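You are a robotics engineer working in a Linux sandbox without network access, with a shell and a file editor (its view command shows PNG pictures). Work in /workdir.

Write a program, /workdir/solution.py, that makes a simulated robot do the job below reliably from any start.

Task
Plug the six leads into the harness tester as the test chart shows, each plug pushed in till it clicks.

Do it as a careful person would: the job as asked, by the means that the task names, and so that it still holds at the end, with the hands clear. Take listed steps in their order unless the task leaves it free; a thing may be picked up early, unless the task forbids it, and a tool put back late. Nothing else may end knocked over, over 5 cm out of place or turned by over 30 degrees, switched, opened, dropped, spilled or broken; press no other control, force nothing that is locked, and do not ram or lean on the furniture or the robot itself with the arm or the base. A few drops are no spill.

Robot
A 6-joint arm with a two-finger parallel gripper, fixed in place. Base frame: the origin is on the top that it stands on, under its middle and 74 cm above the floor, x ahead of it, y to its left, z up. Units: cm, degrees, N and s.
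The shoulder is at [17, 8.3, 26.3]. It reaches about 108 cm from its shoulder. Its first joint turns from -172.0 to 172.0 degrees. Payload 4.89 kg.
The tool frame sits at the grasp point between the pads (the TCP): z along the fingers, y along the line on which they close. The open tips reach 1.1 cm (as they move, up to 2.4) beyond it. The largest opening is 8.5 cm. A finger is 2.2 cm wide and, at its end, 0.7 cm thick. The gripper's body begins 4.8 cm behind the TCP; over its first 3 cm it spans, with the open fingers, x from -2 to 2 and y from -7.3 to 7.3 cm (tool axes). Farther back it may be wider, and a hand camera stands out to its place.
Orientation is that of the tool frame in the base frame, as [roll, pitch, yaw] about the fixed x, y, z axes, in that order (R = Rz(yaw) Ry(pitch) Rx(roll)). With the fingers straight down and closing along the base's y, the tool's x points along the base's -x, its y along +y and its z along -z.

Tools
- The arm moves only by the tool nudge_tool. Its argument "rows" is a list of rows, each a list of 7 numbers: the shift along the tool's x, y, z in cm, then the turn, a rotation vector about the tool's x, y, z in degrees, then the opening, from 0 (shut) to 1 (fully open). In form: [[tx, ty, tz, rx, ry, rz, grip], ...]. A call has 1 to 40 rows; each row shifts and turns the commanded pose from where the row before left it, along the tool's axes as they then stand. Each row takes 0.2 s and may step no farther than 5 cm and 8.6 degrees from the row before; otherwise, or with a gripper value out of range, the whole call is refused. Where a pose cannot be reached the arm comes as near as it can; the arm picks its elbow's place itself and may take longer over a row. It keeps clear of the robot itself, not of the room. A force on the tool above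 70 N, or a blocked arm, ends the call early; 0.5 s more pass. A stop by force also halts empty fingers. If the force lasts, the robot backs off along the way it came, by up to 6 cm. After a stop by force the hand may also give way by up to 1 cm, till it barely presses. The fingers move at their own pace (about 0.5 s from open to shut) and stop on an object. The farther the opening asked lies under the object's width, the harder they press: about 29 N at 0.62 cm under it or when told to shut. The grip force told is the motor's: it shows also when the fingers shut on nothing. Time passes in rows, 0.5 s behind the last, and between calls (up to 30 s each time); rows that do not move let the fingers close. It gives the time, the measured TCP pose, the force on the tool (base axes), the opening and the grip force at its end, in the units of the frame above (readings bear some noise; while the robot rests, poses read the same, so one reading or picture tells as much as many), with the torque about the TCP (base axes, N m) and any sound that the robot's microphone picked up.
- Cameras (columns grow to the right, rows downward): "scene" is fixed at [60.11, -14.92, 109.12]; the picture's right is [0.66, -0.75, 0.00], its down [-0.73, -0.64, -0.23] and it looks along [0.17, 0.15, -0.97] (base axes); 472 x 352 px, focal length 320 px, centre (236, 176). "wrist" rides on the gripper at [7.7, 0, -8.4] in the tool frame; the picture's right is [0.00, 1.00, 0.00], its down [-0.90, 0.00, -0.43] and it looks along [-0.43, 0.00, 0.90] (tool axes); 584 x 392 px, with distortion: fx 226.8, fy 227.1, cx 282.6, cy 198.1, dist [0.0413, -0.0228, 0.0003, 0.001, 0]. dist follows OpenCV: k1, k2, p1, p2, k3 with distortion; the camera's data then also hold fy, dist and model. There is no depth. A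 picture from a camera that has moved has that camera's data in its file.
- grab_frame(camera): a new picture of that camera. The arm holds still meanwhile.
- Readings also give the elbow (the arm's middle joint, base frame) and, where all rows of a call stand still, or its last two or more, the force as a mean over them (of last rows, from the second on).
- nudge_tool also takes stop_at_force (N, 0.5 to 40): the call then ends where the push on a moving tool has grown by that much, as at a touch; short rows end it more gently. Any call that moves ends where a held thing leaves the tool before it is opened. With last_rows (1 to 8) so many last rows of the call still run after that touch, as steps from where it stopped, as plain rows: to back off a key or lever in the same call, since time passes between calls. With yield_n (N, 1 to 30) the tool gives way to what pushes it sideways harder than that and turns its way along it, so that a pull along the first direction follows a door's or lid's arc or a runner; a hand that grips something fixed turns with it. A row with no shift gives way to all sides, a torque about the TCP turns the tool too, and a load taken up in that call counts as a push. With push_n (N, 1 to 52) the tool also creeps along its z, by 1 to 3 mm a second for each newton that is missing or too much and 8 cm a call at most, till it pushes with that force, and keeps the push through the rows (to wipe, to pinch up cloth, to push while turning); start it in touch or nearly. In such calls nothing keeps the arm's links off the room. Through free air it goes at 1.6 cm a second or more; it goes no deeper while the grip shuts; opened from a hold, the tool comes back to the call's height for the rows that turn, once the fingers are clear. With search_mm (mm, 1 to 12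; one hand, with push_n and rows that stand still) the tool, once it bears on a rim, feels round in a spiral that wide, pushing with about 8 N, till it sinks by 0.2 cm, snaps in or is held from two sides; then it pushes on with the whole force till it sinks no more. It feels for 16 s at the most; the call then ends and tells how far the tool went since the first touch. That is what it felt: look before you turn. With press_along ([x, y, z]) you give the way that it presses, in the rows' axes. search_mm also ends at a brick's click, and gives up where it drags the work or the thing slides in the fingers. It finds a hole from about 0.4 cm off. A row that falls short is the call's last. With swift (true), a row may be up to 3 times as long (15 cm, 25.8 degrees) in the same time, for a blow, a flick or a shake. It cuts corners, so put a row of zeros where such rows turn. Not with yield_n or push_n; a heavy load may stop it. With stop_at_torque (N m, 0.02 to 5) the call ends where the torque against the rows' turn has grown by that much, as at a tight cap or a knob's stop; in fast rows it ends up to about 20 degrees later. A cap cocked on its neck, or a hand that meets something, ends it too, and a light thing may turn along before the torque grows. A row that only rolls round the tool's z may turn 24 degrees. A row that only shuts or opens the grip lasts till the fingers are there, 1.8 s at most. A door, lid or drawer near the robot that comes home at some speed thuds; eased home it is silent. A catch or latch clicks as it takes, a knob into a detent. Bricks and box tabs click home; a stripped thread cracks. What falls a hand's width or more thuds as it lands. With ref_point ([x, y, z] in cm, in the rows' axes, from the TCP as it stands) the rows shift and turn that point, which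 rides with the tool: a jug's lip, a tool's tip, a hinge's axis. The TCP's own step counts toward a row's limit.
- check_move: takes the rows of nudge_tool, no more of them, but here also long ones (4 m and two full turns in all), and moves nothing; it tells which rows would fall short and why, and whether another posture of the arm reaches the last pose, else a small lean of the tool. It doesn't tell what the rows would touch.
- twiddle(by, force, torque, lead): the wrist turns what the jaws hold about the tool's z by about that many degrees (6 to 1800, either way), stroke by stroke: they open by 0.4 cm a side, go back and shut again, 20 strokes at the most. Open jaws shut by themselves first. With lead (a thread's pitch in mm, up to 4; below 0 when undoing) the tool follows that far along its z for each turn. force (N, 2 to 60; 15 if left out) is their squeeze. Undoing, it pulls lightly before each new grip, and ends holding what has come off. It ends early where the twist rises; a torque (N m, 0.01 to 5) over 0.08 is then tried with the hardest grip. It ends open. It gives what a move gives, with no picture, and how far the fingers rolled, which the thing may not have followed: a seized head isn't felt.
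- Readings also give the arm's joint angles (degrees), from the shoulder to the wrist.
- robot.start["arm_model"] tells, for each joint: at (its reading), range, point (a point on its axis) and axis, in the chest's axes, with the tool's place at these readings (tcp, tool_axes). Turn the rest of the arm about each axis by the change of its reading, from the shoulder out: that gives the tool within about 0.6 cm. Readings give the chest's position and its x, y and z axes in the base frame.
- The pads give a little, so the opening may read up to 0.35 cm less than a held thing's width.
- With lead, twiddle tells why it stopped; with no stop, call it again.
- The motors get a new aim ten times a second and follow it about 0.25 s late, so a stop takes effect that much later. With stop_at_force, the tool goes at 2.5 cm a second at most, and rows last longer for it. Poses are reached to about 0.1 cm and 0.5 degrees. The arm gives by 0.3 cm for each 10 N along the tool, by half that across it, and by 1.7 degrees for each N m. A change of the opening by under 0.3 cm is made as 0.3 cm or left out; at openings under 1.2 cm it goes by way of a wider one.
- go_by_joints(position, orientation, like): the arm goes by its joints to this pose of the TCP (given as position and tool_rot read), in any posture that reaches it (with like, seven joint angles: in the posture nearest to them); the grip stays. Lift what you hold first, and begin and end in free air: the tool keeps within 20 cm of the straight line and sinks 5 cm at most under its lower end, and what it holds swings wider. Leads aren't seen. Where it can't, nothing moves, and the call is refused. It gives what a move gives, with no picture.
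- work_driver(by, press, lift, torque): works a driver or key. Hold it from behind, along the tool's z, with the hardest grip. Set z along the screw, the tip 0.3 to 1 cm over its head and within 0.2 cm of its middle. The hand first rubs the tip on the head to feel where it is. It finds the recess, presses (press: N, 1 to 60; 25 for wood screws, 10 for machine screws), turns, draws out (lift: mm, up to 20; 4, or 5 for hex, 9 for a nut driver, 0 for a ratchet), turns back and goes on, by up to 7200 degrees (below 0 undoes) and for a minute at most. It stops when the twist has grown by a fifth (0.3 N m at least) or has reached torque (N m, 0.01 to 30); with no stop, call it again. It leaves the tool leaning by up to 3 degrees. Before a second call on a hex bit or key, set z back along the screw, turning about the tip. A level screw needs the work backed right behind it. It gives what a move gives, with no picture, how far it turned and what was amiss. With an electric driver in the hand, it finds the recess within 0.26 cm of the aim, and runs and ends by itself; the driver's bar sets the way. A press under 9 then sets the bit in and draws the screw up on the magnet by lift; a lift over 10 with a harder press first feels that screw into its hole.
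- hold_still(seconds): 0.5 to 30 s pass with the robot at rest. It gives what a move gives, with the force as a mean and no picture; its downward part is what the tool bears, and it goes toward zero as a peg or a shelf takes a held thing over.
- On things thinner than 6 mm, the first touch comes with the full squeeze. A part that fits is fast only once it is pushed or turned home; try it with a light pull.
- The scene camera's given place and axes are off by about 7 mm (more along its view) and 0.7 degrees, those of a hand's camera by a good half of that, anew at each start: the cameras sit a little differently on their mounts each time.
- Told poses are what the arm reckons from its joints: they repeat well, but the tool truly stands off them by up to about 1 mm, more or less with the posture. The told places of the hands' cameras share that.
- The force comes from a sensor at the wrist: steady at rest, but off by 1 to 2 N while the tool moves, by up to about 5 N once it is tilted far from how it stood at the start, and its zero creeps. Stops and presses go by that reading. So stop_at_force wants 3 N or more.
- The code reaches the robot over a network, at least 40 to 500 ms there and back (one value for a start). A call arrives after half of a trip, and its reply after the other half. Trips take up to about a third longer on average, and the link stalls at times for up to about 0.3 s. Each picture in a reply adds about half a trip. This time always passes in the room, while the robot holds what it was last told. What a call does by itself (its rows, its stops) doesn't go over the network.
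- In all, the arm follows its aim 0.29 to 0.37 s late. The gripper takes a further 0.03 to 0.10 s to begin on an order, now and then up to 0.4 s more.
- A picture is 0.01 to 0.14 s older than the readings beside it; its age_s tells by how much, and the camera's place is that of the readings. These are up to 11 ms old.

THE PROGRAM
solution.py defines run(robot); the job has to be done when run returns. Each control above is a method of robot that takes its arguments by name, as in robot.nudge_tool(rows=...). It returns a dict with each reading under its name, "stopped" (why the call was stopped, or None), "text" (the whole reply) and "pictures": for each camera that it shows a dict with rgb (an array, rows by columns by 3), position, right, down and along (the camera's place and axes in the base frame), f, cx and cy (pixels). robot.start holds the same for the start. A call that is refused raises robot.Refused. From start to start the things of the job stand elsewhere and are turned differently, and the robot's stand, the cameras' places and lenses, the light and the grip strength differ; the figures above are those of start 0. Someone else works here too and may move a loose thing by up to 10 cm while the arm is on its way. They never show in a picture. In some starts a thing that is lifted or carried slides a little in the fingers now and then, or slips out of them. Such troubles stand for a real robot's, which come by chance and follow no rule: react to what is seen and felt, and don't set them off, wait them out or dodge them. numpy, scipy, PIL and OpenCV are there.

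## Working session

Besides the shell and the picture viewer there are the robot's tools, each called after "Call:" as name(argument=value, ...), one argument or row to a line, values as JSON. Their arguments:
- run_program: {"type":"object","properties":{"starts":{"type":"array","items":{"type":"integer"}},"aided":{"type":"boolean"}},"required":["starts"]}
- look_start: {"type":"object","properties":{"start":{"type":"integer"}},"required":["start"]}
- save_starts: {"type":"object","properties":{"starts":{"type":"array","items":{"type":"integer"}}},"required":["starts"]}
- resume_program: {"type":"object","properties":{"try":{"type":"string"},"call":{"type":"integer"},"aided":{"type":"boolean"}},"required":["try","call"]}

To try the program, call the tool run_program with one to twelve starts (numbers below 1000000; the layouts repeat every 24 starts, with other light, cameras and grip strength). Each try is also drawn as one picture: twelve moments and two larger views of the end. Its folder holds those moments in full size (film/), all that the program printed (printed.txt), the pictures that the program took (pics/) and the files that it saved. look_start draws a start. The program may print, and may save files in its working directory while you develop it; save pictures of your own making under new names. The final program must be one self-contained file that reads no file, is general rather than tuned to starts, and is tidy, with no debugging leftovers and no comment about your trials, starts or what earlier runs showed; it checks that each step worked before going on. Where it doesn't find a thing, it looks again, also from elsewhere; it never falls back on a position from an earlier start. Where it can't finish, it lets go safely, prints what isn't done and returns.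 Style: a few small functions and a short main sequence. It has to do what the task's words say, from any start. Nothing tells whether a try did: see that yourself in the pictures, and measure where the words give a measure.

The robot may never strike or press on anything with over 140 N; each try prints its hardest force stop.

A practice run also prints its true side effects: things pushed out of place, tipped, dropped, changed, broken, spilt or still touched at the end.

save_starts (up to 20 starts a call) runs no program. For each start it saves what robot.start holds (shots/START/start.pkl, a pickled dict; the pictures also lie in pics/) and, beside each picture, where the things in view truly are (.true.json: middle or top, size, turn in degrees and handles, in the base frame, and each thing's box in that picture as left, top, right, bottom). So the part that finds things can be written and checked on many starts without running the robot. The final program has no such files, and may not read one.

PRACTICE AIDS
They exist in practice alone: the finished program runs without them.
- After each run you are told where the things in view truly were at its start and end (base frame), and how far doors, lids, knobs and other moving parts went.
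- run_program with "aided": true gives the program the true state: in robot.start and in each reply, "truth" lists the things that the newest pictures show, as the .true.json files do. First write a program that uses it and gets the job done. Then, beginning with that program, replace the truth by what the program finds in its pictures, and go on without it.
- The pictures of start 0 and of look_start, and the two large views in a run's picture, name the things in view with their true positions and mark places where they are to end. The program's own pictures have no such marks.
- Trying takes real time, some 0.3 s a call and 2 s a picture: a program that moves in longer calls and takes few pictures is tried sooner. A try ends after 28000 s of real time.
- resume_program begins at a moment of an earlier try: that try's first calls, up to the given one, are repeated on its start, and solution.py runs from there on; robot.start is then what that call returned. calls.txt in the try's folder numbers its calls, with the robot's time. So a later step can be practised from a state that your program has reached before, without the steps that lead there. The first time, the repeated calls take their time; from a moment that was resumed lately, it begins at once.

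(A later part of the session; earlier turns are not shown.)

```bash
cd /workdir && cat p3_see.py p4_bench.py
```

```text
# ---------------------------------------------------------------- finding plugs

@dataclass
class Plug:
    """A plug's middle and its (heading, roll, pitch); at zero it lies flat, nose toward the tester."""
    colour: str
    place: np.ndarray
    angles: np.ndarray
    match: float = 0.0

    @property
    def axes(self):
        return turn("ZYX", self.angles)

    def points(self, local):
        return self.place + np.asarray(local) @ self.axes.T


def colour_masks(rgb, white):
    """Which pixels show the bench, a plug's pale nose, and each lead's colour."""
    rgb = cv2.GaussianBlur(np.float32(rgb * 200.0 / white), (0, 0), 0.6)
    hue, strength, value = np.moveaxis(cv2.cvtColor(rgb, cv2.COLOR_RGB2HSV), -1, 0)
    green = rgb[..., 1] - rgb[..., 0]
    teal = (hue > 120) & (hue < 192)
    green /= max(np.median(np.append(green[teal & (green > 25)], 55.0)), 35.0)
    vivid = (strength > 0.42) & (value > 28)
    return {"bench": teal & (green > 0.4) & (strength > 0.27),
            "nose": (strength < 0.27) & (value > 100),
            "white": (strength < 0.25) & (value > 68),
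            "black": (green <= 0.4) & (value < 100) & (strength * value < 30) & (green > -0.25),
            "red": vivid & ((hue > 330) | (hue < 15)), "orange": vivid & (hue >= 15) & (hue < 37),
            "yellow": vivid & (hue >= 37) & (hue < 85), "blue": vivid & (hue > 198) & (hue < 250) & (strength * value > 30)}


def own_hand(pictures, white):
    """The pixels that the open hand covers: low in the picture, and never the bench."""
    free = np.any([colour_masks(p["rgb"], white)["bench"] for p in pictures], axis=0)
    free[:len(free) // 2] = True
    hand = cv2.morphologyEx(np.uint8(~free), cv2.MORPH_OPEN, np.ones((5, 5)))
    return cv2.dilate(hand, np.ones((9, 9))) > 0


def cover(pixels, grid, bloom=0.0):
    """How far each point of a grid lies inside the hull of some pixels, from 0 to 1."""
    hull = pixels[cv2.convexHull(np.float32(pixels), returnPoints=False)[:, 0]]
    normals = (np.roll(hull, -1, 0) - hull)[:, ::-1] * [1, -1]
    normals /= np.linalg.norm(normals, axis=1, keepdims=True) + 1e-9
    outside = (normals @ grid.T - (hull * normals).sum(1)[:, None]).max(0)
    return np.clip(0.5 + (bloom - outside) / 2, 0, 1)


class Sight:
    """A view sorted by colour. What the hand, the tester and seated plugs cover is left out."""

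    def __init__(self, view, white, hidden, seated=()):
        self.view = view
        pic = view.picture
        self.grid = np.stack(np.meshgrid(*map(np.arange, pic["rgb"].shape[1::-1])), -1).astype(float)
        lens = np.array([[pic["f"], 0, pic["cx"]], [0, pic["fy"], pic["cy"]], [0, 0, 1]])
        flat = cv2.undistortPoints(self.grid.reshape(-1, 1, 2), lens, np.array(pic["dist"])).reshape(self.grid.shape)
        rays = np.dstack([flat, np.ones(flat.shape[:2])]) @ view.axes.T
        front = view.place[1] - view.place[2] * rays[..., 1] / np.minimum(rays[..., 2], -1e-3)
        shown = ~hidden & (front > BENCH_FRONT) & (front < 20) & ((flat ** 2).sum(-1) < 2.2)
        boxes = [((-CASE_HALF - 0.4, -0.15, -1), (CASE_HALF + 0.4, 25, CASE_TOP + 0.3))]
        boxes += [(socket_place(name) - [1.2, 2.9, 1.1], socket_place(name) + [1.2, 0, 1.1]) for name in seated]
        for box in boxes:
            ends = [(np.array(corner) - view.place) / (rays + 1e-9) for corner in box]
            shown &= np.minimum(*ends).max(-1).clip(0) >= np.maximum(*ends).min(-1)
        masks = colour_masks(pic["rgb"], white)
        masks.update(shown=shown, clutter=~masks["bench"])
        self.masks = {name: cv2.GaussianBlur(np.float32(mask & shown), (0, 0), 0.7) for name, mask in masks.items()}

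    def shows(self, name, points):
        """How much of a mask lies in line with each point."""
        pixels = self.view.pixels(points)
        return map_coordinates(self.masks[name], [pixels[..., 1], pixels[..., 0]], order=1)


class Patch:
    """The pixels of a sight around a plug, to compare poses of that plug with."""

    def __init__(self, sight, plug):
        self.view = view = sight.view
        middle = view.pixels(plug.place)
        half = 3.2 * view.picture["f"] / max((plug.place - view.place) @ view.axes[:, 2], 4.0)
        (left, top), (right, bottom) = np.maximum([middle - half, middle + half], 0).astype(int)
        step = 1 + int(half > 45)
        window = np.s_[top:bottom:step, left:right:step]
        self.grid = sight.grid[window].reshape(-1, 2)
        self.body, self.nose, bench, shown = (sight.masks[name][window].ravel()
                                              for name in (plug.colour, "nose", "bench", "shown"))
        self.weight = np.maximum(np.minimum(self.body + self.nose + bench, 1), 0.25) * (shown > 0.9)
        self.pale = plug.colour == "white"

    def draw(self, plug, bloom):
        """How much the plug's body and its nose would cover each pixel."""
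        body, boot, nose = (cover(self.view.pixels(plug.points(part)), self.grid, bloom) for part in (BODY, BOOT, NOSE))
        body = np.maximum(body, boot)
        if self.pale:
            return np.maximum(body, nose), self.nose
        if (self.view.place - plug.place) @ plug.axes[:, 1] > NOSE[0, 1]:
            return body * (1 - nose), nose
        return body, nose * (1 - body)

    def misses(self, plug, bloom):
        body, nose = self.draw(plug, bloom)
        return np.r_[self.weight * (body - self.body), 0.7 * self.weight * (nose - self.nose)]

    def match(self, plug, bloom):
        """About 0.9 where a plug lies just so, and under 0.5 where none does."""
        body, nose = self.draw(plug, bloom)
        near = cover(self.view.pixels(plug.points(corners(((-1.3, 1.3), (-2.2, 2.7), (-0.8, 0.8))))), self.grid)
        wrong = near * (abs(body - self.body) + 1.5 * np.maximum(nose - self.nose, 0))
        return (self.weight * (body - wrong)).sum() / max(body.sum(), 30.0)


def fit_plug(sights, plug, free=("across", "along", "heading")):
    """Fit the named coordinates of a plug, and the pictures' bloom, to its outline in the sights."""
    patches = [Patch(sight, plug) for sight in sights]
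    names = ("across", "along", "up", "heading", "roll", "pitch")
    spread = np.diag([1, 1, 1, 30, 30, 30.0])[[names.index(name) for name in free]]

    def moved(change):
        shift, swing = np.split(change[1:] @ spread, 2)
        return Plug(plug.colour, plug.points(shift), wrap(plug.angles + swing)), np.tanh(3 * change[0]) * ("up" in free)

    def misses(change):
        return np.concatenate([patch.misses(*moved(change)) for patch in patches] + [3 * change])

    fitted, bloom = moved(least_squares(misses, np.zeros(len(free) + 1), xtol=3e-3, ftol=2e-4, max_nfev=20).x)
    fitted.match = np.mean([patch.match(fitted, bloom) for patch in patches])
    return fitted


@functools.lru_cache
def plug_stencils(heading):
    """Weights for a lead's colour and for pale pixels that add up to 1 over a plug lying with this heading."""
    grid = np.stack(np.meshgrid(*[np.arange(-24, 25) * CELL] * 2), -1) @ turn("z", heading)[:2, :2]
    x, y = abs(grid[..., 0]), grid[..., 1]
    body, nose = (x < 0.95) & (y > -1.2) & (y < 1.4), (x < 0.7) & (y > 1.5) & (y < 2.25)
    boot = (x < 0.3) & (y > -3.2) & (y < -1.2)
    bare = ((x > 0.6) & (x < 1.2) & (y > -2.8) & (y < -1.7)) | ((x < 0.7) & (y > 2.7) & (y < 3.3))
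    own = 0.55 * body / body.sum() + 0.2 * boot / boot.sum() - 0.3 * bare / bare.sum()
    return np.float32(own), np.float32(0.25 * nose / nose.sum())


def guess_plugs(sight, colour, near, span):
    """Rough poses of up to four plugs within some span of a place."""
    xs, ys = np.array(near)[:2, None] + np.arange(-span - 3.6, span + 3.6, CELL)
    own = sight.view.flatten(sight.masks[colour], xs, ys, 1.2)
    rows, columns = np.nonzero(cv2.GaussianBlur(own, (0, 0), 0.6 / CELL)[24:-24, 24:-24] > 0.5)
    if not len(rows):
        return []
    xs, ys = xs[columns.min():columns.max() + 49], ys[rows.min():rows.max() + 49]
    flats = [sight.view.flatten(sight.masks[name], xs, ys, 1.2) for name in (colour, "nose")]
    headings = np.arange(-180, 180, 15)
    scores = np.array([sum(cv2.matchTemplate(flat, stencil, cv2.TM_CCORR)
                           for flat, stencil in zip(flats, plug_stencils(heading))) for heading in headings])
    heading, y, x = np.meshgrid(headings, ys[24:-24], xs[24:-24], indexing="ij")
    guesses = []
    while len(guesses) < 4 and scores.max() > 0.5:
        at = np.unravel_index(scores.argmax(), scores.shape)
        guesses.append(Plug(colour, np.array([x[at], y[at], LYING_Z]), np.array([heading[at], 0.0, 0.0]), scores[at]))
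        apart = np.hypot(x[0] - x[at], y[0] - y[at])
        scores[(apart < 1.4) & (abs(wrap(headings - heading[at])) < 100)[:, None, None]] = 0
        if guesses[-1].match > 0.85 and colour != "white":
            scores[:, apart < 1.4] = 0
    return guesses


def find_plugs(sight, colour):
    """The plugs of one colour that a sight shows on the bench."""
    guesses = guess_plugs(sight, colour, sight.view.place, 30.0)
    return distinct([fit_plug([sight], guess) for guess in guesses if abs(guess.place[0]) < BENCH_HALF])


def measure_plug(sights, plug):
    """A plug from close sights: lying flat, or raised and leaning where that fits clearly better."""
    guesses = [(guess, sight.view.place) for sight in sights for guess in guess_plugs(sight, plug.colour, plug.place, 2.2)]
    flats = distinct([fit_plug(sights, guess) for guess in [plug] + [guess for guess, _ in guesses]])
    flats = sorted(flats, key=lambda flat: np.linalg.norm(flat.place - plug.place) - 3 * flat.match)[:1]
    if not flats or flats[0].match < 0.6:
        patches = [Patch(sight, plug) for sight in sights]
        lifted = [Plug(plug.colour, guess.place + rise * (eye - guess.place) / (eye[2] - LYING_Z), guess.angles)
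                  for guess, eye in guesses for rise in np.arange(0, 4.1, 0.5)]
        start = max(lifted + flats, key=lambda guess: sum(patch.match(guess, 0) for patch in patches), default=plug)
    else:
        start = flats[0]
    leaning = fit_plug(sights, start, ("across", "along", "up", "heading", "roll", "pitch"))
    leaning.angles[1] *= abs(leaning.angles[1]) > 15
    leaning.place[2] = max(leaning.place[2] - 0.1, LYING_Z)
    is_raised = leaning.place[2] > LYING_Z + 0.3 or leaning.angles[1] != 0 or not -4.5 < leaning.angles[2] < 9
    return leaning if not flats or is_raised and leaning.match > flats[0].match + 0.02 else flats[0]


def distinct(plugs):
    """The best of some finds that are not the same plug, the clearest first."""
    kept = []
    for plug in sorted(plugs, key=lambda plug: -plug.match):
        if plug.match > 0.4 and all(np.linalg.norm(plug.place - other.place) > 1.6 for other in kept):
            kept.append(plug)
    return kept


def socket_gap(sights, socket):
    """How far the rear edge of the plug in a socket lies behind that of a seated one, or None where it is empty."""
    gaps = np.arange(-0.85, 0.86, 0.03)
    top = [[(x, SEATED_Y + BODY[0, 1] - gap, 0.8) for x in np.linspace(-1.3, 1.3, 27)] for gap in gaps]
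    seen = np.min([sight.shows(COLOUR_OF[socket], socket_place(socket) + top) for sight in sights], axis=0).mean(1)
    body = seen[:15].mean()
    return gaps[15:][np.argmax(np.r_[seen[15:-1], 0] < 0.7 * body)] if body > 0.4 else None


def trace_cable(sights, plug, length):
    """Points a centimetre apart on the cable behind a plug, each with its heading and how well it shows."""
    point = np.array([*plug.points([0, -2.2, 0])[:2], CABLE_Z])
    heading, bend, trail = plug.angles[0] + 180, 0.0, []
    for _ in range(length):
        bends = np.arange(-40.0, 41.0, 4.0)
        ways = np.radians(heading + bends[:, None] * np.linspace(1, 1.4, 8))
        ahead = point + np.cumsum(0.25 * np.stack([-np.sin(ways), np.cos(ways), 0 * ways], -1), axis=1)
        seen = sum(s.shows(plug.colour, ahead) + 0.3 * s.shows("clutter", ahead) for s in sights)
        seen /= 1.3 * np.maximum(sum(s.shows("shown", ahead) for s in sights), 1)
        best = np.argmax(gaussian_filter1d(seen.mean(1), 1.5) - 0.002 * abs(bends - 0.6 * bend))
        point, bend = ahead[best, 3], bends[best]
        heading += bend
        trail.append((point, heading, seen[best, 2:5].mean()))
        if len(trail) > 4 and max(step[2] for step in trail[-5:]) < 0.35:
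            break
    while trail and trail[-1][2] < 0.6:
        trail.pop()
    return trail


def clutter(sights, points, but=None):
    """The share of the points at which something may be, other than the lead of one colour."""
    bare = np.max([s.shows("bench", points) + (s.shows(but, points) if but else 0) for s in sights], axis=0)
    return np.mean(np.max([s.shows("clutter", points) for s in sights], axis=0) * np.clip(1 - bare, 0, 1))


def lying_on(sights, plug):
    """The colours of the leads that cross over a plug or the near half of its cable."""
    line = np.array([plug.points([0, y, 0.8]) for y in (1.0, -1.0)] + [step[0] for step in trace_cable(sights, plug, 20)])
    points = np.concatenate([np.linspace(*pair, 8) for pair in zip(line, line[1:])])
    nearest = np.argmax([s.shows("shown", points) / np.linalg.norm(points - s.view.place, axis=1) for s in sights], axis=0)
    shows = {colour: np.choose(nearest, [s.shows(colour, points) for s in sights]) for colour in CHART}
    return {colour for colour in CHART if ((shows[colour] > 0.7) & (shows[plug.colour] < 0.2)).sum() > 1}



def other_leads(sights, points, colour):
    """The share of the points at which all sights show the same lead of another colour."""
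    return np.max([np.min([s.shows(other, points) for s in sights], axis=0) for other in CHART if other != colour], axis=0).mean()


@functools.lru_cache
def cable_stencil(heading):
    """Weights for a lead's colour that add up to 1 over a piece of cable with this heading."""
    x, y = np.moveaxis(abs(np.stack(np.meshgrid(*[np.arange(-10, 11) * CELL] * 2), -1) @ turn("z", heading)[:2, :2]), -1, 0)
    line, flanks = (x < 0.16) & (y < 1.2), (x > 0.55) & (x < 0.85) & (y < 1.2)
    return np.float32(line / line.sum() - flanks / flanks.sum())


def cable_pieces(sights, colour):
    """Points about a centimetre apart at which the sights agree on a lead's cable, each with the cable's heading."""
    xs, ys = np.arange(-BENCH_HALF, BENCH_HALF, CELL), np.arange(BENCH_FRONT, 3, CELL)
    finds = []
    for z in np.arange(CABLE_Z, SOCKET_Z, 0.7):
        own, shown = (sum(s.view.flatten(s.masks[name], xs, ys, z) for s in sights) for name in (colour, "shown"))
        for heading in range(0, 180, 12):
            scores = cv2.filter2D(own / np.maximum(shown, 2), -1, cable_stencil(heading)) - 0.03 * z
            finds += [(scores[row, column], xs[column], ys[row], z, heading) for row, column in np.argwhere(scores > 0.55)]
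    finds, pieces = np.array(sorted(finds)).reshape(-1, 5), []
    while len(finds):
        pieces.append((finds[-1, 1:4], finds[-1, 4]))
        finds = finds[np.linalg.norm(finds[:, 1:3] - finds[-1, 1:3], axis=1) > 0.9]
    return pieces
# ---------------------------------------------------------------- getting about and looking

def lattice(box, counts):
    return np.array(list(itertools.product(*(np.linspace(*side, count) for side, count in zip(box, counts)))))


def both_sides(points):
    return np.vstack([points, points * [1, -1, 1]])


def raised(pose, height):
    return pose[0] + height * UP, pose[1]


def slack(colour, place):
    """How much cable is to spare when a lead runs from one of its sockets by way of some place to the other."""
    return CABLE_LENGTH - sum(np.linalg.norm(place - socket_place(name) + [0, 4, 0]) for name in CHART[colour])


@functools.lru_cache
def hand_points(opening):
    """Points that fill the fingers, their links, the gripper's body and the camera, in the tool frame."""
    gap = opening / 2
    tip = TIP - 1.3 * (opening / FULL_OPEN) ** 2.5
    boxes = (((-1.1, 1.1), (gap, gap + 0.75), (0.5, tip)), ((-1.1, 1.1), (gap, gap + 1.6), (-2, 0.5)),
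             ((-1.9, 1.9), (0, min(gap + 3.5, 7.3)), (-4.8, -2)), ((-2, 2), (0, 7.3), (-7.8, -4.8)),
             ((-4, 4), (0, 6), (-22, -7.8)), ((4, 10.2), (0, 2.5), (-12, -6.5)))
    return both_sides(np.vstack([lattice(box, (3, 4, 4)) for box in boxes]))


class Bench:
    """The work place: what is plugged in, where the hand may go, and what the camera finds."""

    def __init__(self, arm):
        self.arm = arm
        self.seated = set()
        self.last_seen = {}
        self.mirages = []
        self.chance = np.random.default_rng(0)
        self.hub = {name: arm.reply[reading] for name, reading in
                    (("position", "position"), ("orientation", "tool_rot"), ("like", "joint angles"))}

    def open_sockets(self, colour):
        return [name for name in CHART[colour] if name not in self.seated]

    def loops_around(self, place):
        """The finished leads that hang around a place or close by it."""
        return [colour for colour in CHART if not self.open_sockets(colour) and slack(colour, place) > -2.5]

    def strains(self, start, end):
        """Whether a move would draw taut a finished lead that hangs around its start."""
        return any(slack(colour, end) < min(slack(colour, start) - 0.3, 1.0) for colour in self.loops_around(start))

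    def is_free(self, place, angles, opening, ignore_seated=False):
        """Whether the hand reaches this pose, clear of the bench, the tester, its chart and the seated plugs."""
        if not self.arm.in_reach(place, angles):
            return False
        points = place + hand_points(opening) @ hand_axes(angles).T
        boxes = [((-CASE_HALF - 0.6, -0.4, 0), (CASE_HALF + 0.6, 25, CASE_TOP + 0.6)), ((-18, 8, 0), (18, 25, 60))]
        boxes += [(socket_place(name) - [1.3, 5.0, 1.3], socket_place(name) + [1.3, 0, 1.3])
                  for name in self.seated if not ignore_seated]
        return points[:, 2].min() > 0 and not any(((points > low) & (points < high)).all(1).any() for low, high in boxes)

    def is_open_way(self, path, opening, ignore_seated=False):
        """Whether the hand is free all along a path of poses."""
        for start, end in zip(path, path[1:]):
            start, end = np.concatenate(start), np.concatenate(end)
            count = int(max(np.linalg.norm((end - start)[:3]) / 2, abs(end - start)[3:].max() / 8)) + 2
            if not all(self.is_free(*np.split(pose, 2), opening, ignore_seated) for pose in np.linspace(start, end, count)[1:]):
                return False
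        return True

    def can_take(self, grasp, ignore_seated=False):
        way = grasp.way_in()
        return self.is_free(*way[0], grasp.opening) and self.is_open_way(way, grasp.opening, ignore_seated)

    def travel(self, goal, opening):
        """Bring the empty hand to a pose above everything on the bench."""
        arm, start = self.arm, self.arm.pose()
        arm.opening = opening
        for between in ([], [HUB], [raised(start, 8), HUB], [raised(start, 8), HUB, raised(goal, 8)]):
            if self.is_open_way([start, *between, goal], opening):
                return arm.move(*between, goal)
        raise Trouble("there is no way to a pose")

    def go_home(self):
        """Bring the hand back to the hub; from an awkward posture, by the joints."""
        try:
            self.travel(HUB, FULL_OPEN)
        except Trouble:
            self.arm.shift(8 * UP, force=15)
            self.arm.reply = self.arm.call("go_by_joints", **self.hub)

    def look_from(self, camera, at_sockets=False):
        """A sight straight down from this camera place, or from the nearest one that the arm reaches."""
        inward = np.array([-camera[0], -18 - camera[1], 0]) / max(np.hypot(camera[0], 18 + camera[1]), 1)
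        for step in range(0, 30, 2):
            for angles in ((0, 0, 25), (0, -15, 25), (0, 15, 25), (0, 0, 40)):
                pose = camera + step * inward - hand_axes(angles) @ CAMERA, angles
                if self.is_free(*pose, FULL_OPEN):
                    self.travel(pose, FULL_OPEN)
                    return Sight(self.arm.look(), self.arm.white, self.arm.hand, () if at_sockets else self.seated)
        raise Trouble("there is no place to look from")

    def loose_plugs(self, colour, finds):
        """The likeliest of some finds, as many as the lead has loose plugs, and noted for the next search."""
        def belief(plug):
            return plug.match - 0.15 * sum(np.linalg.norm(plug.place - place) < 2 for place in self.mirages)

        plugs = sorted(distinct(finds), key=belief, reverse=True)[:len(self.open_sockets(colour))]
        if plugs:
            self.last_seen[colour] = np.mean([plug.place for plug in plugs], axis=0)
        return plugs, len(plugs) == len(self.open_sockets(colour)) and belief(plugs[-1]) > 0.68

    def find(self, colour):
        """The loose plugs of one colour; looks from place to place till it is sure of all of them."""
        near, finds = self.last_seen.get(colour, HUB[0]), []
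        first = (near[0], min(near[1] - 3, -8), 27)
        for camera in [first] + sorted(SURVEY, key=lambda camera: abs(camera[0] - first[0])):
            finds += find_plugs(self.look_from(np.array(camera, float)), colour)
            plugs, sure = self.loose_plugs(colour, finds)
            if sure:
                break
        if not plugs:
            raise Trouble(f"no loose {colour} plug was found")
        return plugs

    def survey(self, colours):
        """The loose plugs that a sweep along the bench shows, by colour, and its sights."""
        side = 1 if self.arm.pose()[0][0] < 0 else -1
        sights = [self.look_from(np.array(camera, float)) for camera in sorted(SURVEY[:3])[::side]]
        return {colour: self.loose_plugs(colour, sum((find_plugs(sight, colour) for sight in sights), []))[0]
                for colour in colours}, sights

    def inspect(self, rough):
        """Measure a plug from both of its sides; gives the plug and the two sights."""
        across = turn("z", rough.angles[0])[:, 0]
        above = np.array([rough.place[0], min(rough.place[1] - 2, -4.5 - 6.5 * abs(across[1])), 20.0])
        sights = [self.look_from(above + side * 6.5 * across) for side in (1, -1)]
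        plug = measure_plug(sights, rough)
        if plug.match < 0.6:
            self.mirages.append(rough.place)
        if plug.match < 0.35:
            raise Trouble(f"the {plug.colour} plug is no longer there")
        return plug, sights

    def look_behind(self, plug):
        """Two wide sights of the bench behind a plug and toward the front."""
        behind = plug.points([0, -8, 0])
        middle = np.array([0.85 * behind[0], (behind[1] - 20) / 2, 26.0])
        return [self.look_from(middle + [side, 0, 0]) for side in (-5, 5)]

    def look_at_sockets(self, names):
        """By socket, how far the plug that sticks in it stands out from its seat; empty ones are left out."""
        sights, gaps = {}, {}
        for name in sorted(names, key=lambda name: socket_place(name)[0]):
            stations = sorted(sorted((-28, -18, -9, 0, 9, 18, 28), key=lambda x: abs(x - socket_place(name)[0]))[:2])
            for x in stations:
                sights[x] = sights.get(x) or self.look_from(np.array([x, -2.5, 19.0]), at_sockets=True)
            gap = socket_gap([sights[x] for x in stations], name)
            log("socket", name, gap and round(gap, 2), truth_near(self, Plug(COLOUR_OF[name], socket_place(name) + [0, SEATED_Y, 0], np.zeros(3))))
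            if gap is not None:
                gaps[name] = gap
        return gaps
```

```bash
cd /workdir && cat main_a.py dev.py p2_tester.py; cat sm.sh ms.sh lg.sh; cat tmp/t1.py; nproc; free -g
```

```text
# ---------------------------------------------------------------- the job

def plug_all(bench):
    """Plug in one lead after the other; a lead that will not go in is left for the next round."""
    stuck = set()
    for _ in range(2 * len(CHART)):
        colours = [colour for colour in CHART if bench.open_sockets(colour) and colour not in stuck]
        if not colours:
            break
        colour = next_lead(bench, colours)
        log("LEAD", colour)
        if not all(plug_in(bench, colour) for _ in range(2) if bench.open_sockets(colour)):
            stuck.add(colour)


def withdraw(bench):
    """Let go and bring the hand clear of the work."""
    with contextlib.suppress(Trouble):
        let_go(bench)
    with contextlib.suppress(Trouble):
        bench.go_home()
        bench.arm.shift(10 * UP)


def run(robot):
    arm = Arm(robot)
    try:
        calibrate(arm)
    except Trouble as trouble:
        print(f"Not done: no lead is plugged in, since {trouble}.")
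        return
    bench = Bench(arm)
    for _ in range(ROUNDS):
        try:
            plug_all(bench)
            if check_sockets(bench, COLOUR_OF):
                break
        except Trouble as trouble:
            print(f"Trouble: {trouble}.")
            withdraw(bench)
    withdraw(bench)
    left = [f"{colour} in {name}" for name, colour in COLOUR_OF.items() if name not in bench.seated]
    log("SEATED", len(bench.seated), left)
    print(f"Not done: {', '.join(left)}." if left else "All twelve plugs have clicked in and sit as the chart shows.")
# ---------------------------------------------------------------- dev only
import pickle, time, traceback
np.set_printoptions(suppress=True, linewidth=200)
CAP = 1700
LOG = open('log.txt', 'w')
class Proxy:
    def __init__(s, robot):
        s._r = robot; s.start = robot.start; s.Refused = robot.Refused; s.n = 0; s.truth = None; s.arm = None; s.calls = 0; s.bench = None
        global PROXY; PROXY = s
    def __getattr__(s, name):
        f = getattr(s._r, name)
        def call(**k):
            r = f(**k); s.calls += 1
            if r.get('clock', 0) > CAP: log('CAPPED', sorted(set(COLOUR_OF) - s.bench.seated)); raise RuntimeError('cap')
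            if name == 'grab_frame':
                s.n += 1; s.truth = r.get('truth'); a = s.arm; pic = dict(r['pictures'][k['camera']])
                pic['rgb'] = cv2.imencode('.png', pic['rgb'])[1]
                pickle.dump(dict(pic=pic, truth=s.truth, tester=a.tester, mount=a.mount, white=a.white, seated={n: COLOUR_OF[n] for n in s.bench.seated} if s.bench else {},
                                 reply={x: a.reply[x] for x in ('position', 'tool_rot', 'grip_width', 'clock')}, call=s.calls), open(f'f{s.n:03d}.pkl', 'wb'))
            elif r.get('stopped') and 'as much as was asked' not in r['stopped']: log('  stopped:', r['stopped'][:150])
            if 'heard' in r['text'] and 'heard: snap\n' not in r['text'] + '\n': log('  ', [l for l in r['text'].split('\n') if 'heard' in l])
            return r
        return call
_init = Arm.__init__
def _init2(self, robot):
    robot = Proxy(robot); _init(self, robot); robot.arm = self
Arm.__init__ = _init2
_binit = Bench.__init__
def _binit2(self, arm):
    _binit(self, arm); arm.robot.bench = self
    pickle.dump((arm.tester, arm.mount, arm.white, arm.hand), open('calib.pkl', 'wb'))
Bench.__init__ = _binit2
T0 = time.time()
def log(*a):
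    LOG.write(f"[c{PROXY.calls} f{PROXY.n} t{PROXY.arm.reply['clock']:.0f} w{time.time()-T0:.0f}] " + ' '.join(map(str, a)) + '\n'); LOG.flush()
def truth_near(bench, plug):
    t = bench.arm.tester; out = []
    for x in PROXY.truth or []:
        if x['name'] == plug.colour + ' plug':
            p = turn('z', -t[2]) @ (np.array(x['centre']) - [t[0], t[1], 0])
            out.append((np.linalg.norm(p - plug.place), f"TRUE d{(p - plug.place).round(2)} yaw {wrap(x['yaw'] - t[2]):.0f} tilt {x['tilt']} z {x.get('foot_top_z')}"))
    return min(out)[1] if out else ''


def resume(robot, rundir, start, seated=None, opening=FULL_OPEN):
    s = pickle.load(open(f'/workdir/shots/{start % 24}/start.pkl', 'rb'))
    for k in ('arm_model', 'chest position'): robot.start.setdefault(k, s[k])
    arm = Arm(robot)
    arm.tester, arm.mount, arm.white, arm.hand = pickle.load(open(f'/workdir/runs/{rundir}/calib.pkl', 'rb'))
    arm.opening = opening
    bench = Bench(arm); bench.seated = set(seated or ())
    return arm, bench
def feel(arm):
    back = turn('z', -arm.tester[2]); r = arm.reply
    heard = [l for l in r['text'].split('\n') if 'heard' in l or 'sound' in l]
    return f"p{arm.pose()[0].round(2)} a{arm.pose()[1].round(1)} F{(back @ r['wrist_force']).round(1)} T{(back @ r['torque']).round(2)} w{r['grip_width']} {heard}"
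# ---------------------------------------------------------------- finding the tester

def spot_tester(view, xs, ys, yaws):
    """The best (score, pose) for a pale case top over blue panels, with green bench before them."""
    rgb = view.picture["rgb"].astype(np.float32) + 8
    red, green, blue = np.moveaxis(rgb, -1, 0)
    pale = np.float32((rgb.min(2) > 0.72 * rgb.max(2)) & (green > 90))
    bench = np.float32((green > 1.35 * red) & (green > 1.05 * blue))
    panel = np.float32((blue > 1.25 * red) & (blue > 0.97 * green))
    top = view.flatten(pale - bench - panel, xs, ys, CASE_TOP)
    floor = view.flatten(bench - pale, xs, ys, 0.0)
    face = view.flatten(panel, xs, ys, 4.0) + view.flatten(panel, xs, ys, 6.0)
    parts = ((top, 1.0, (0, CASE_HALF), (0, CASE_DEPTH)), (top, -0.3, (CASE_HALF + 1, CASE_HALF + 4), (0, CASE_DEPTH)),
             (floor, 0.5, (0, CASE_HALF), (-8, -1)), (face, 0.7, PANEL_X, (-0.6, 0.6)))
    grid = np.stack(np.meshgrid(*[np.arange(-34.0, 35.0)] * 2), -1)
    best = (-np.inf, None)
    for yaw in yaws:
        x, y = np.moveaxis(grid @ turn("z", yaw)[:2, :2], -1, 0)
        score = 0
        for image, weight, (x0, x1), (y0, y1) in parts:
            kernel = np.float32((abs(x) >= x0) & (abs(x) <= x1) & (y >= y0) & (y <= y1))
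            score = score + weight * cv2.filter2D(image, -1, kernel / kernel.sum(), borderType=cv2.BORDER_CONSTANT)
        row, column = np.unravel_index(score.argmax(), score.shape)
        if score[row, column] > best[0]:
            best = (score[row, column], np.array([xs[column], ys[row], yaw]))
    return best


def search_tester(picture, near=None):
    """The tester's rough pose in the base frame, or None."""
    view = View.of(picture)
    if near is None:
        span = np.arange(-130.0, 130.0)
        near = spot_tester(view, span, span, np.arange(-60.0, 300.0, 6.0))[1]
    span = np.arange(-45.0, 46.0)
    score, pose = spot_tester(view, near[0] + span, near[1] + span, near[2] + np.arange(-8.0, 8.5))
    return np.array([*pose[:2], wrap(pose[2])]) if score > 1.7 else None


def panel_outline():
    """Points on the outlines of the blue panels, and their outward normals."""
    marks = []
    for side in (-1, 1):
        for x in np.linspace(PANEL_X[0] + 0.8, PANEL_X[1] - 0.8, 24):
            marks += [(side * x, 0, PANEL_Z[0], 0, 0, -1), (side * x, 0, PANEL_Z[1], 0, 0, 1)]
        for z in np.linspace(PANEL_Z[0] + 0.7, PANEL_Z[1] - 0.7, 10):
            marks += [(side * PANEL_X[0], 0, z, -side, 0, 0), (side * PANEL_X[1], 0, z, side, 0, 0)]
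    return np.hsplit(np.array(marks, float), 2)


def panel_edges(view, reach):
    """Where the outline truly lies in a view: its points, their pixels and the edges' normals."""
    points, outward = panel_outline()
    pixels = view.pixels(points)
    normals = (view.pixels(points + 0.05 * np.cross(outward, [0, 1, 0])) - pixels)[:, ::-1] * [1, -1]
    normals /= np.linalg.norm(normals, axis=1, keepdims=True) + 1e-9
    scale = (normals * (view.pixels(points + 0.05 * outward) - pixels)).sum(1) / 0.05
    normals *= np.sign(scale)[:, None]
    steps = np.arange(-reach, reach + 0.01, 0.1)
    line = pixels[:, None] + steps[:, None] * normals[:, None]
    red = cv2.GaussianBlur(view.picture["rgb"][..., 0].astype(np.float32), (0, 0), 0.7 if reach < 5 else 1.5)
    rise = np.gradient(map_coordinates(red, [line[..., 1], line[..., 0]], order=3, mode="nearest"), 0.1, axis=1)
    good = (rise.max(1) > 8) & (abs(scale) > 2.5) & view.sees(points, 8)
    return points[good], (pixels + steps[rise.argmax(1), None] * normals)[good], normals[good]


def fit_tester(arm, pictures):
    """Fit the tester's pose and the camera mount's error to the panel outlines; gives the share that fits."""
    guess = np.r_[arm.tester, arm.mount]
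    for reach in (12, 8, 4, 2):
        edges = [panel_edges(View.of(p, guess[:3], guess[3:]), reach) for p in pictures]

        def misses(x):
            off = [((View.of(p, x[:3], x[3:]).pixels(points) - pixels) * normals).sum(1)
                   for p, (points, pixels, normals) in zip(pictures, edges)]
            return np.concatenate(off + [0.3 * x[3:]] * 25)

        fit = least_squares(misses, guess, loss="cauchy", f_scale=reach / 4)
        guess = fit.x
    arm.tester, arm.mount = guess[:3], guess[3:]
    off = fit.fun[:-6 * 25]
    return (abs(off) < 1).sum() / max(len(off), 60 * len(pictures))


def rough_tester(arm):
    """Look for the tester with the scene camera and the hand's camera, turning the hand between looks."""
    pictures = list(arm.robot.start["pictures"].values())
    for heading in (45, 0, -45, 135, 180, None):
        for picture in pictures:
            pose = search_tester(picture)
            if pose is not None:
                return pose
        if heading is not None:
            place = arm.pose()[0]
            arm.move(([*place[:2], 45.0], (heading, 0, 20)))
            pictures = [arm.picture("scene"), arm.picture()]
    raise Trouble("the tester was not found")


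def calibrate(arm):
    """Measure the tester and the camera's mount from several views of the socket face."""
    arm.tester = rough_tester(arm)
    place, angles = arm.pose()
    arm.move(([np.clip(place[0], -15, 10), min(place[1], -18), place[2]], angles), ([0, -24, 22], (0, 0, 50)))
    pictures = [arm.picture()]
    pose = search_tester(pictures[0], arm.tester)
    if pose is not None:
        arm.tester = pose
    if fit_tester(arm, pictures) < 0.5:
        raise Trouble("the tester's face was not recognised")
    top = np.array([[x, 2.0, CASE_TOP] for x in range(-24, 25)])
    columns, rows = View.of(pictures[0], arm.tester, arm.mount).pixels(top).round().astype(int).T
    arm.white = np.median(pictures[0]["rgb"][rows, columns], axis=0)
    for pose in (([-12, -13, 9], (-30, 0, 55)), ([-16, -12, 8], (0, 0, 25)), ([-2, -12, 8], (35, 0, 35)),
                 ([2, -13, 8], (0, 0, 65)), ([8, -12, 8], (-35, 0, 35)), ([18, -12, 8], (0, 0, 25))):
        if arm.in_reach(*pose) and arm.can_follow([pose]):
            arm.move(pose)
            pictures.append(arm.picture())
            share = fit_tester(arm, pictures)
    if len(pictures) < 4 or share < 0.7:
        raise Trouble("the tester could not be measured")
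    arm.hand = own_hand(pictures, arm.white)
    arm.move(HUB)


#!/bin/bash
# only the unusual lines of runs
for r in "$@"; do echo "== $r"; ./lg.sh $r 1 | python -c "
import sys,re
for l in sys.stdin:
    l=l.rstrip()
    if re.search(r'\] (hold|grasp|out|LEAD|\{)',l): continue
    m=re.search(r' plug \w+ [AB]\d \[.*\] \[.*\] ([\d.]+) ([\d.]+|None) ',l+' ')
    if m and m[2]!='None' and float(m[2])<0.6 and float(m[1])>0.65: continue
    if ' push ' in l and \"['snap']\" in l: print('.'+l.split()[4],end=' '); continue
    m=re.search(r' socket [AB]\d (\S+)',l)
    if m and (m[1]=='None' or float(m[1])<0.18): continue
    if ' push ' in l: print(l.split()[0][1:] if '(0, 0, 0)' in l else '', re.search(r'\) \[\S+ (\S+)',l)[1],end=' '); continue
    print(l[:int('${W:-125}')])
"; done
#!/bin/bash
# insertions that needed more than one push: plug, grasp, holds
for r in "$@"; do W=200 ./lg.sh $r 1 | python -c "
import sys,re
blk=[];n=0
def flush():
    if n>=int('${N:-3}'):
        print('$r',n,'pushes');[print('   ',re.sub(r' t\d+\]',']',b)[:130]) for b in blk]
for l in sys.stdin:
    l=l.rstrip()
    if re.search(r'\] plug ',l): flush(); blk=[l]; n=0
    elif re.search(r'\] (grasp|hold|regrip) ',l): blk.append(l)
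    elif ' push ' in l: n+=1
flush()"; done
#!/bin/bash
# compact log: lg.sh RUNDIR
sed 's/ w[0-9]*\]/]/; s/ \+/ /g; s/\[ /[/g; s/ \]/]/g; s/TRUE d/T/; s/tilt /t/; s/yaw /y/; s/np.float64//g' /workdir/runs/$1/log.txt | awk '!/ socket [AB].* 0\.[789][0-9]* / || S' S=$2 | cut -c1-${W:-150}
import sys,pickle
sys.path.insert(0,'/workdir')
exec(''.join(open(f'/workdir/{p}.py').read() for p in 'p1_base p2_tester p3_see p4_bench p5_handle'.split()))
from vf import load
np.set_printoptions(suppress=True,linewidth=200)
log=lambda *a: print(*a)
truth_near=lambda *a:''
class R: pass
def setup(run,start):
    r=R(); r.start=pickle.load(open(f'/workdir/shots/{start%24}/start.pkl','rb'))
    arm=Arm(r); arm.tester,arm.mount,arm.white,arm.hand=pickle.load(open(f'/workdir/runs/{run}/calib.pkl','rb'))
    return arm,Bench(arm)
def sight(bench,run,n):
    f=load('/workdir/runs/'+run,n); a=bench.arm; bench.seated=set(f['seated'])
    return Sight(View.of(f['pic'],a.tester,a.mount),a.white,a.hand,bench.seated)
2
               total        used        free      shared  buff/cache   available
Mem:               3           0           3           0           0           3
Swap:              0           0           0
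```

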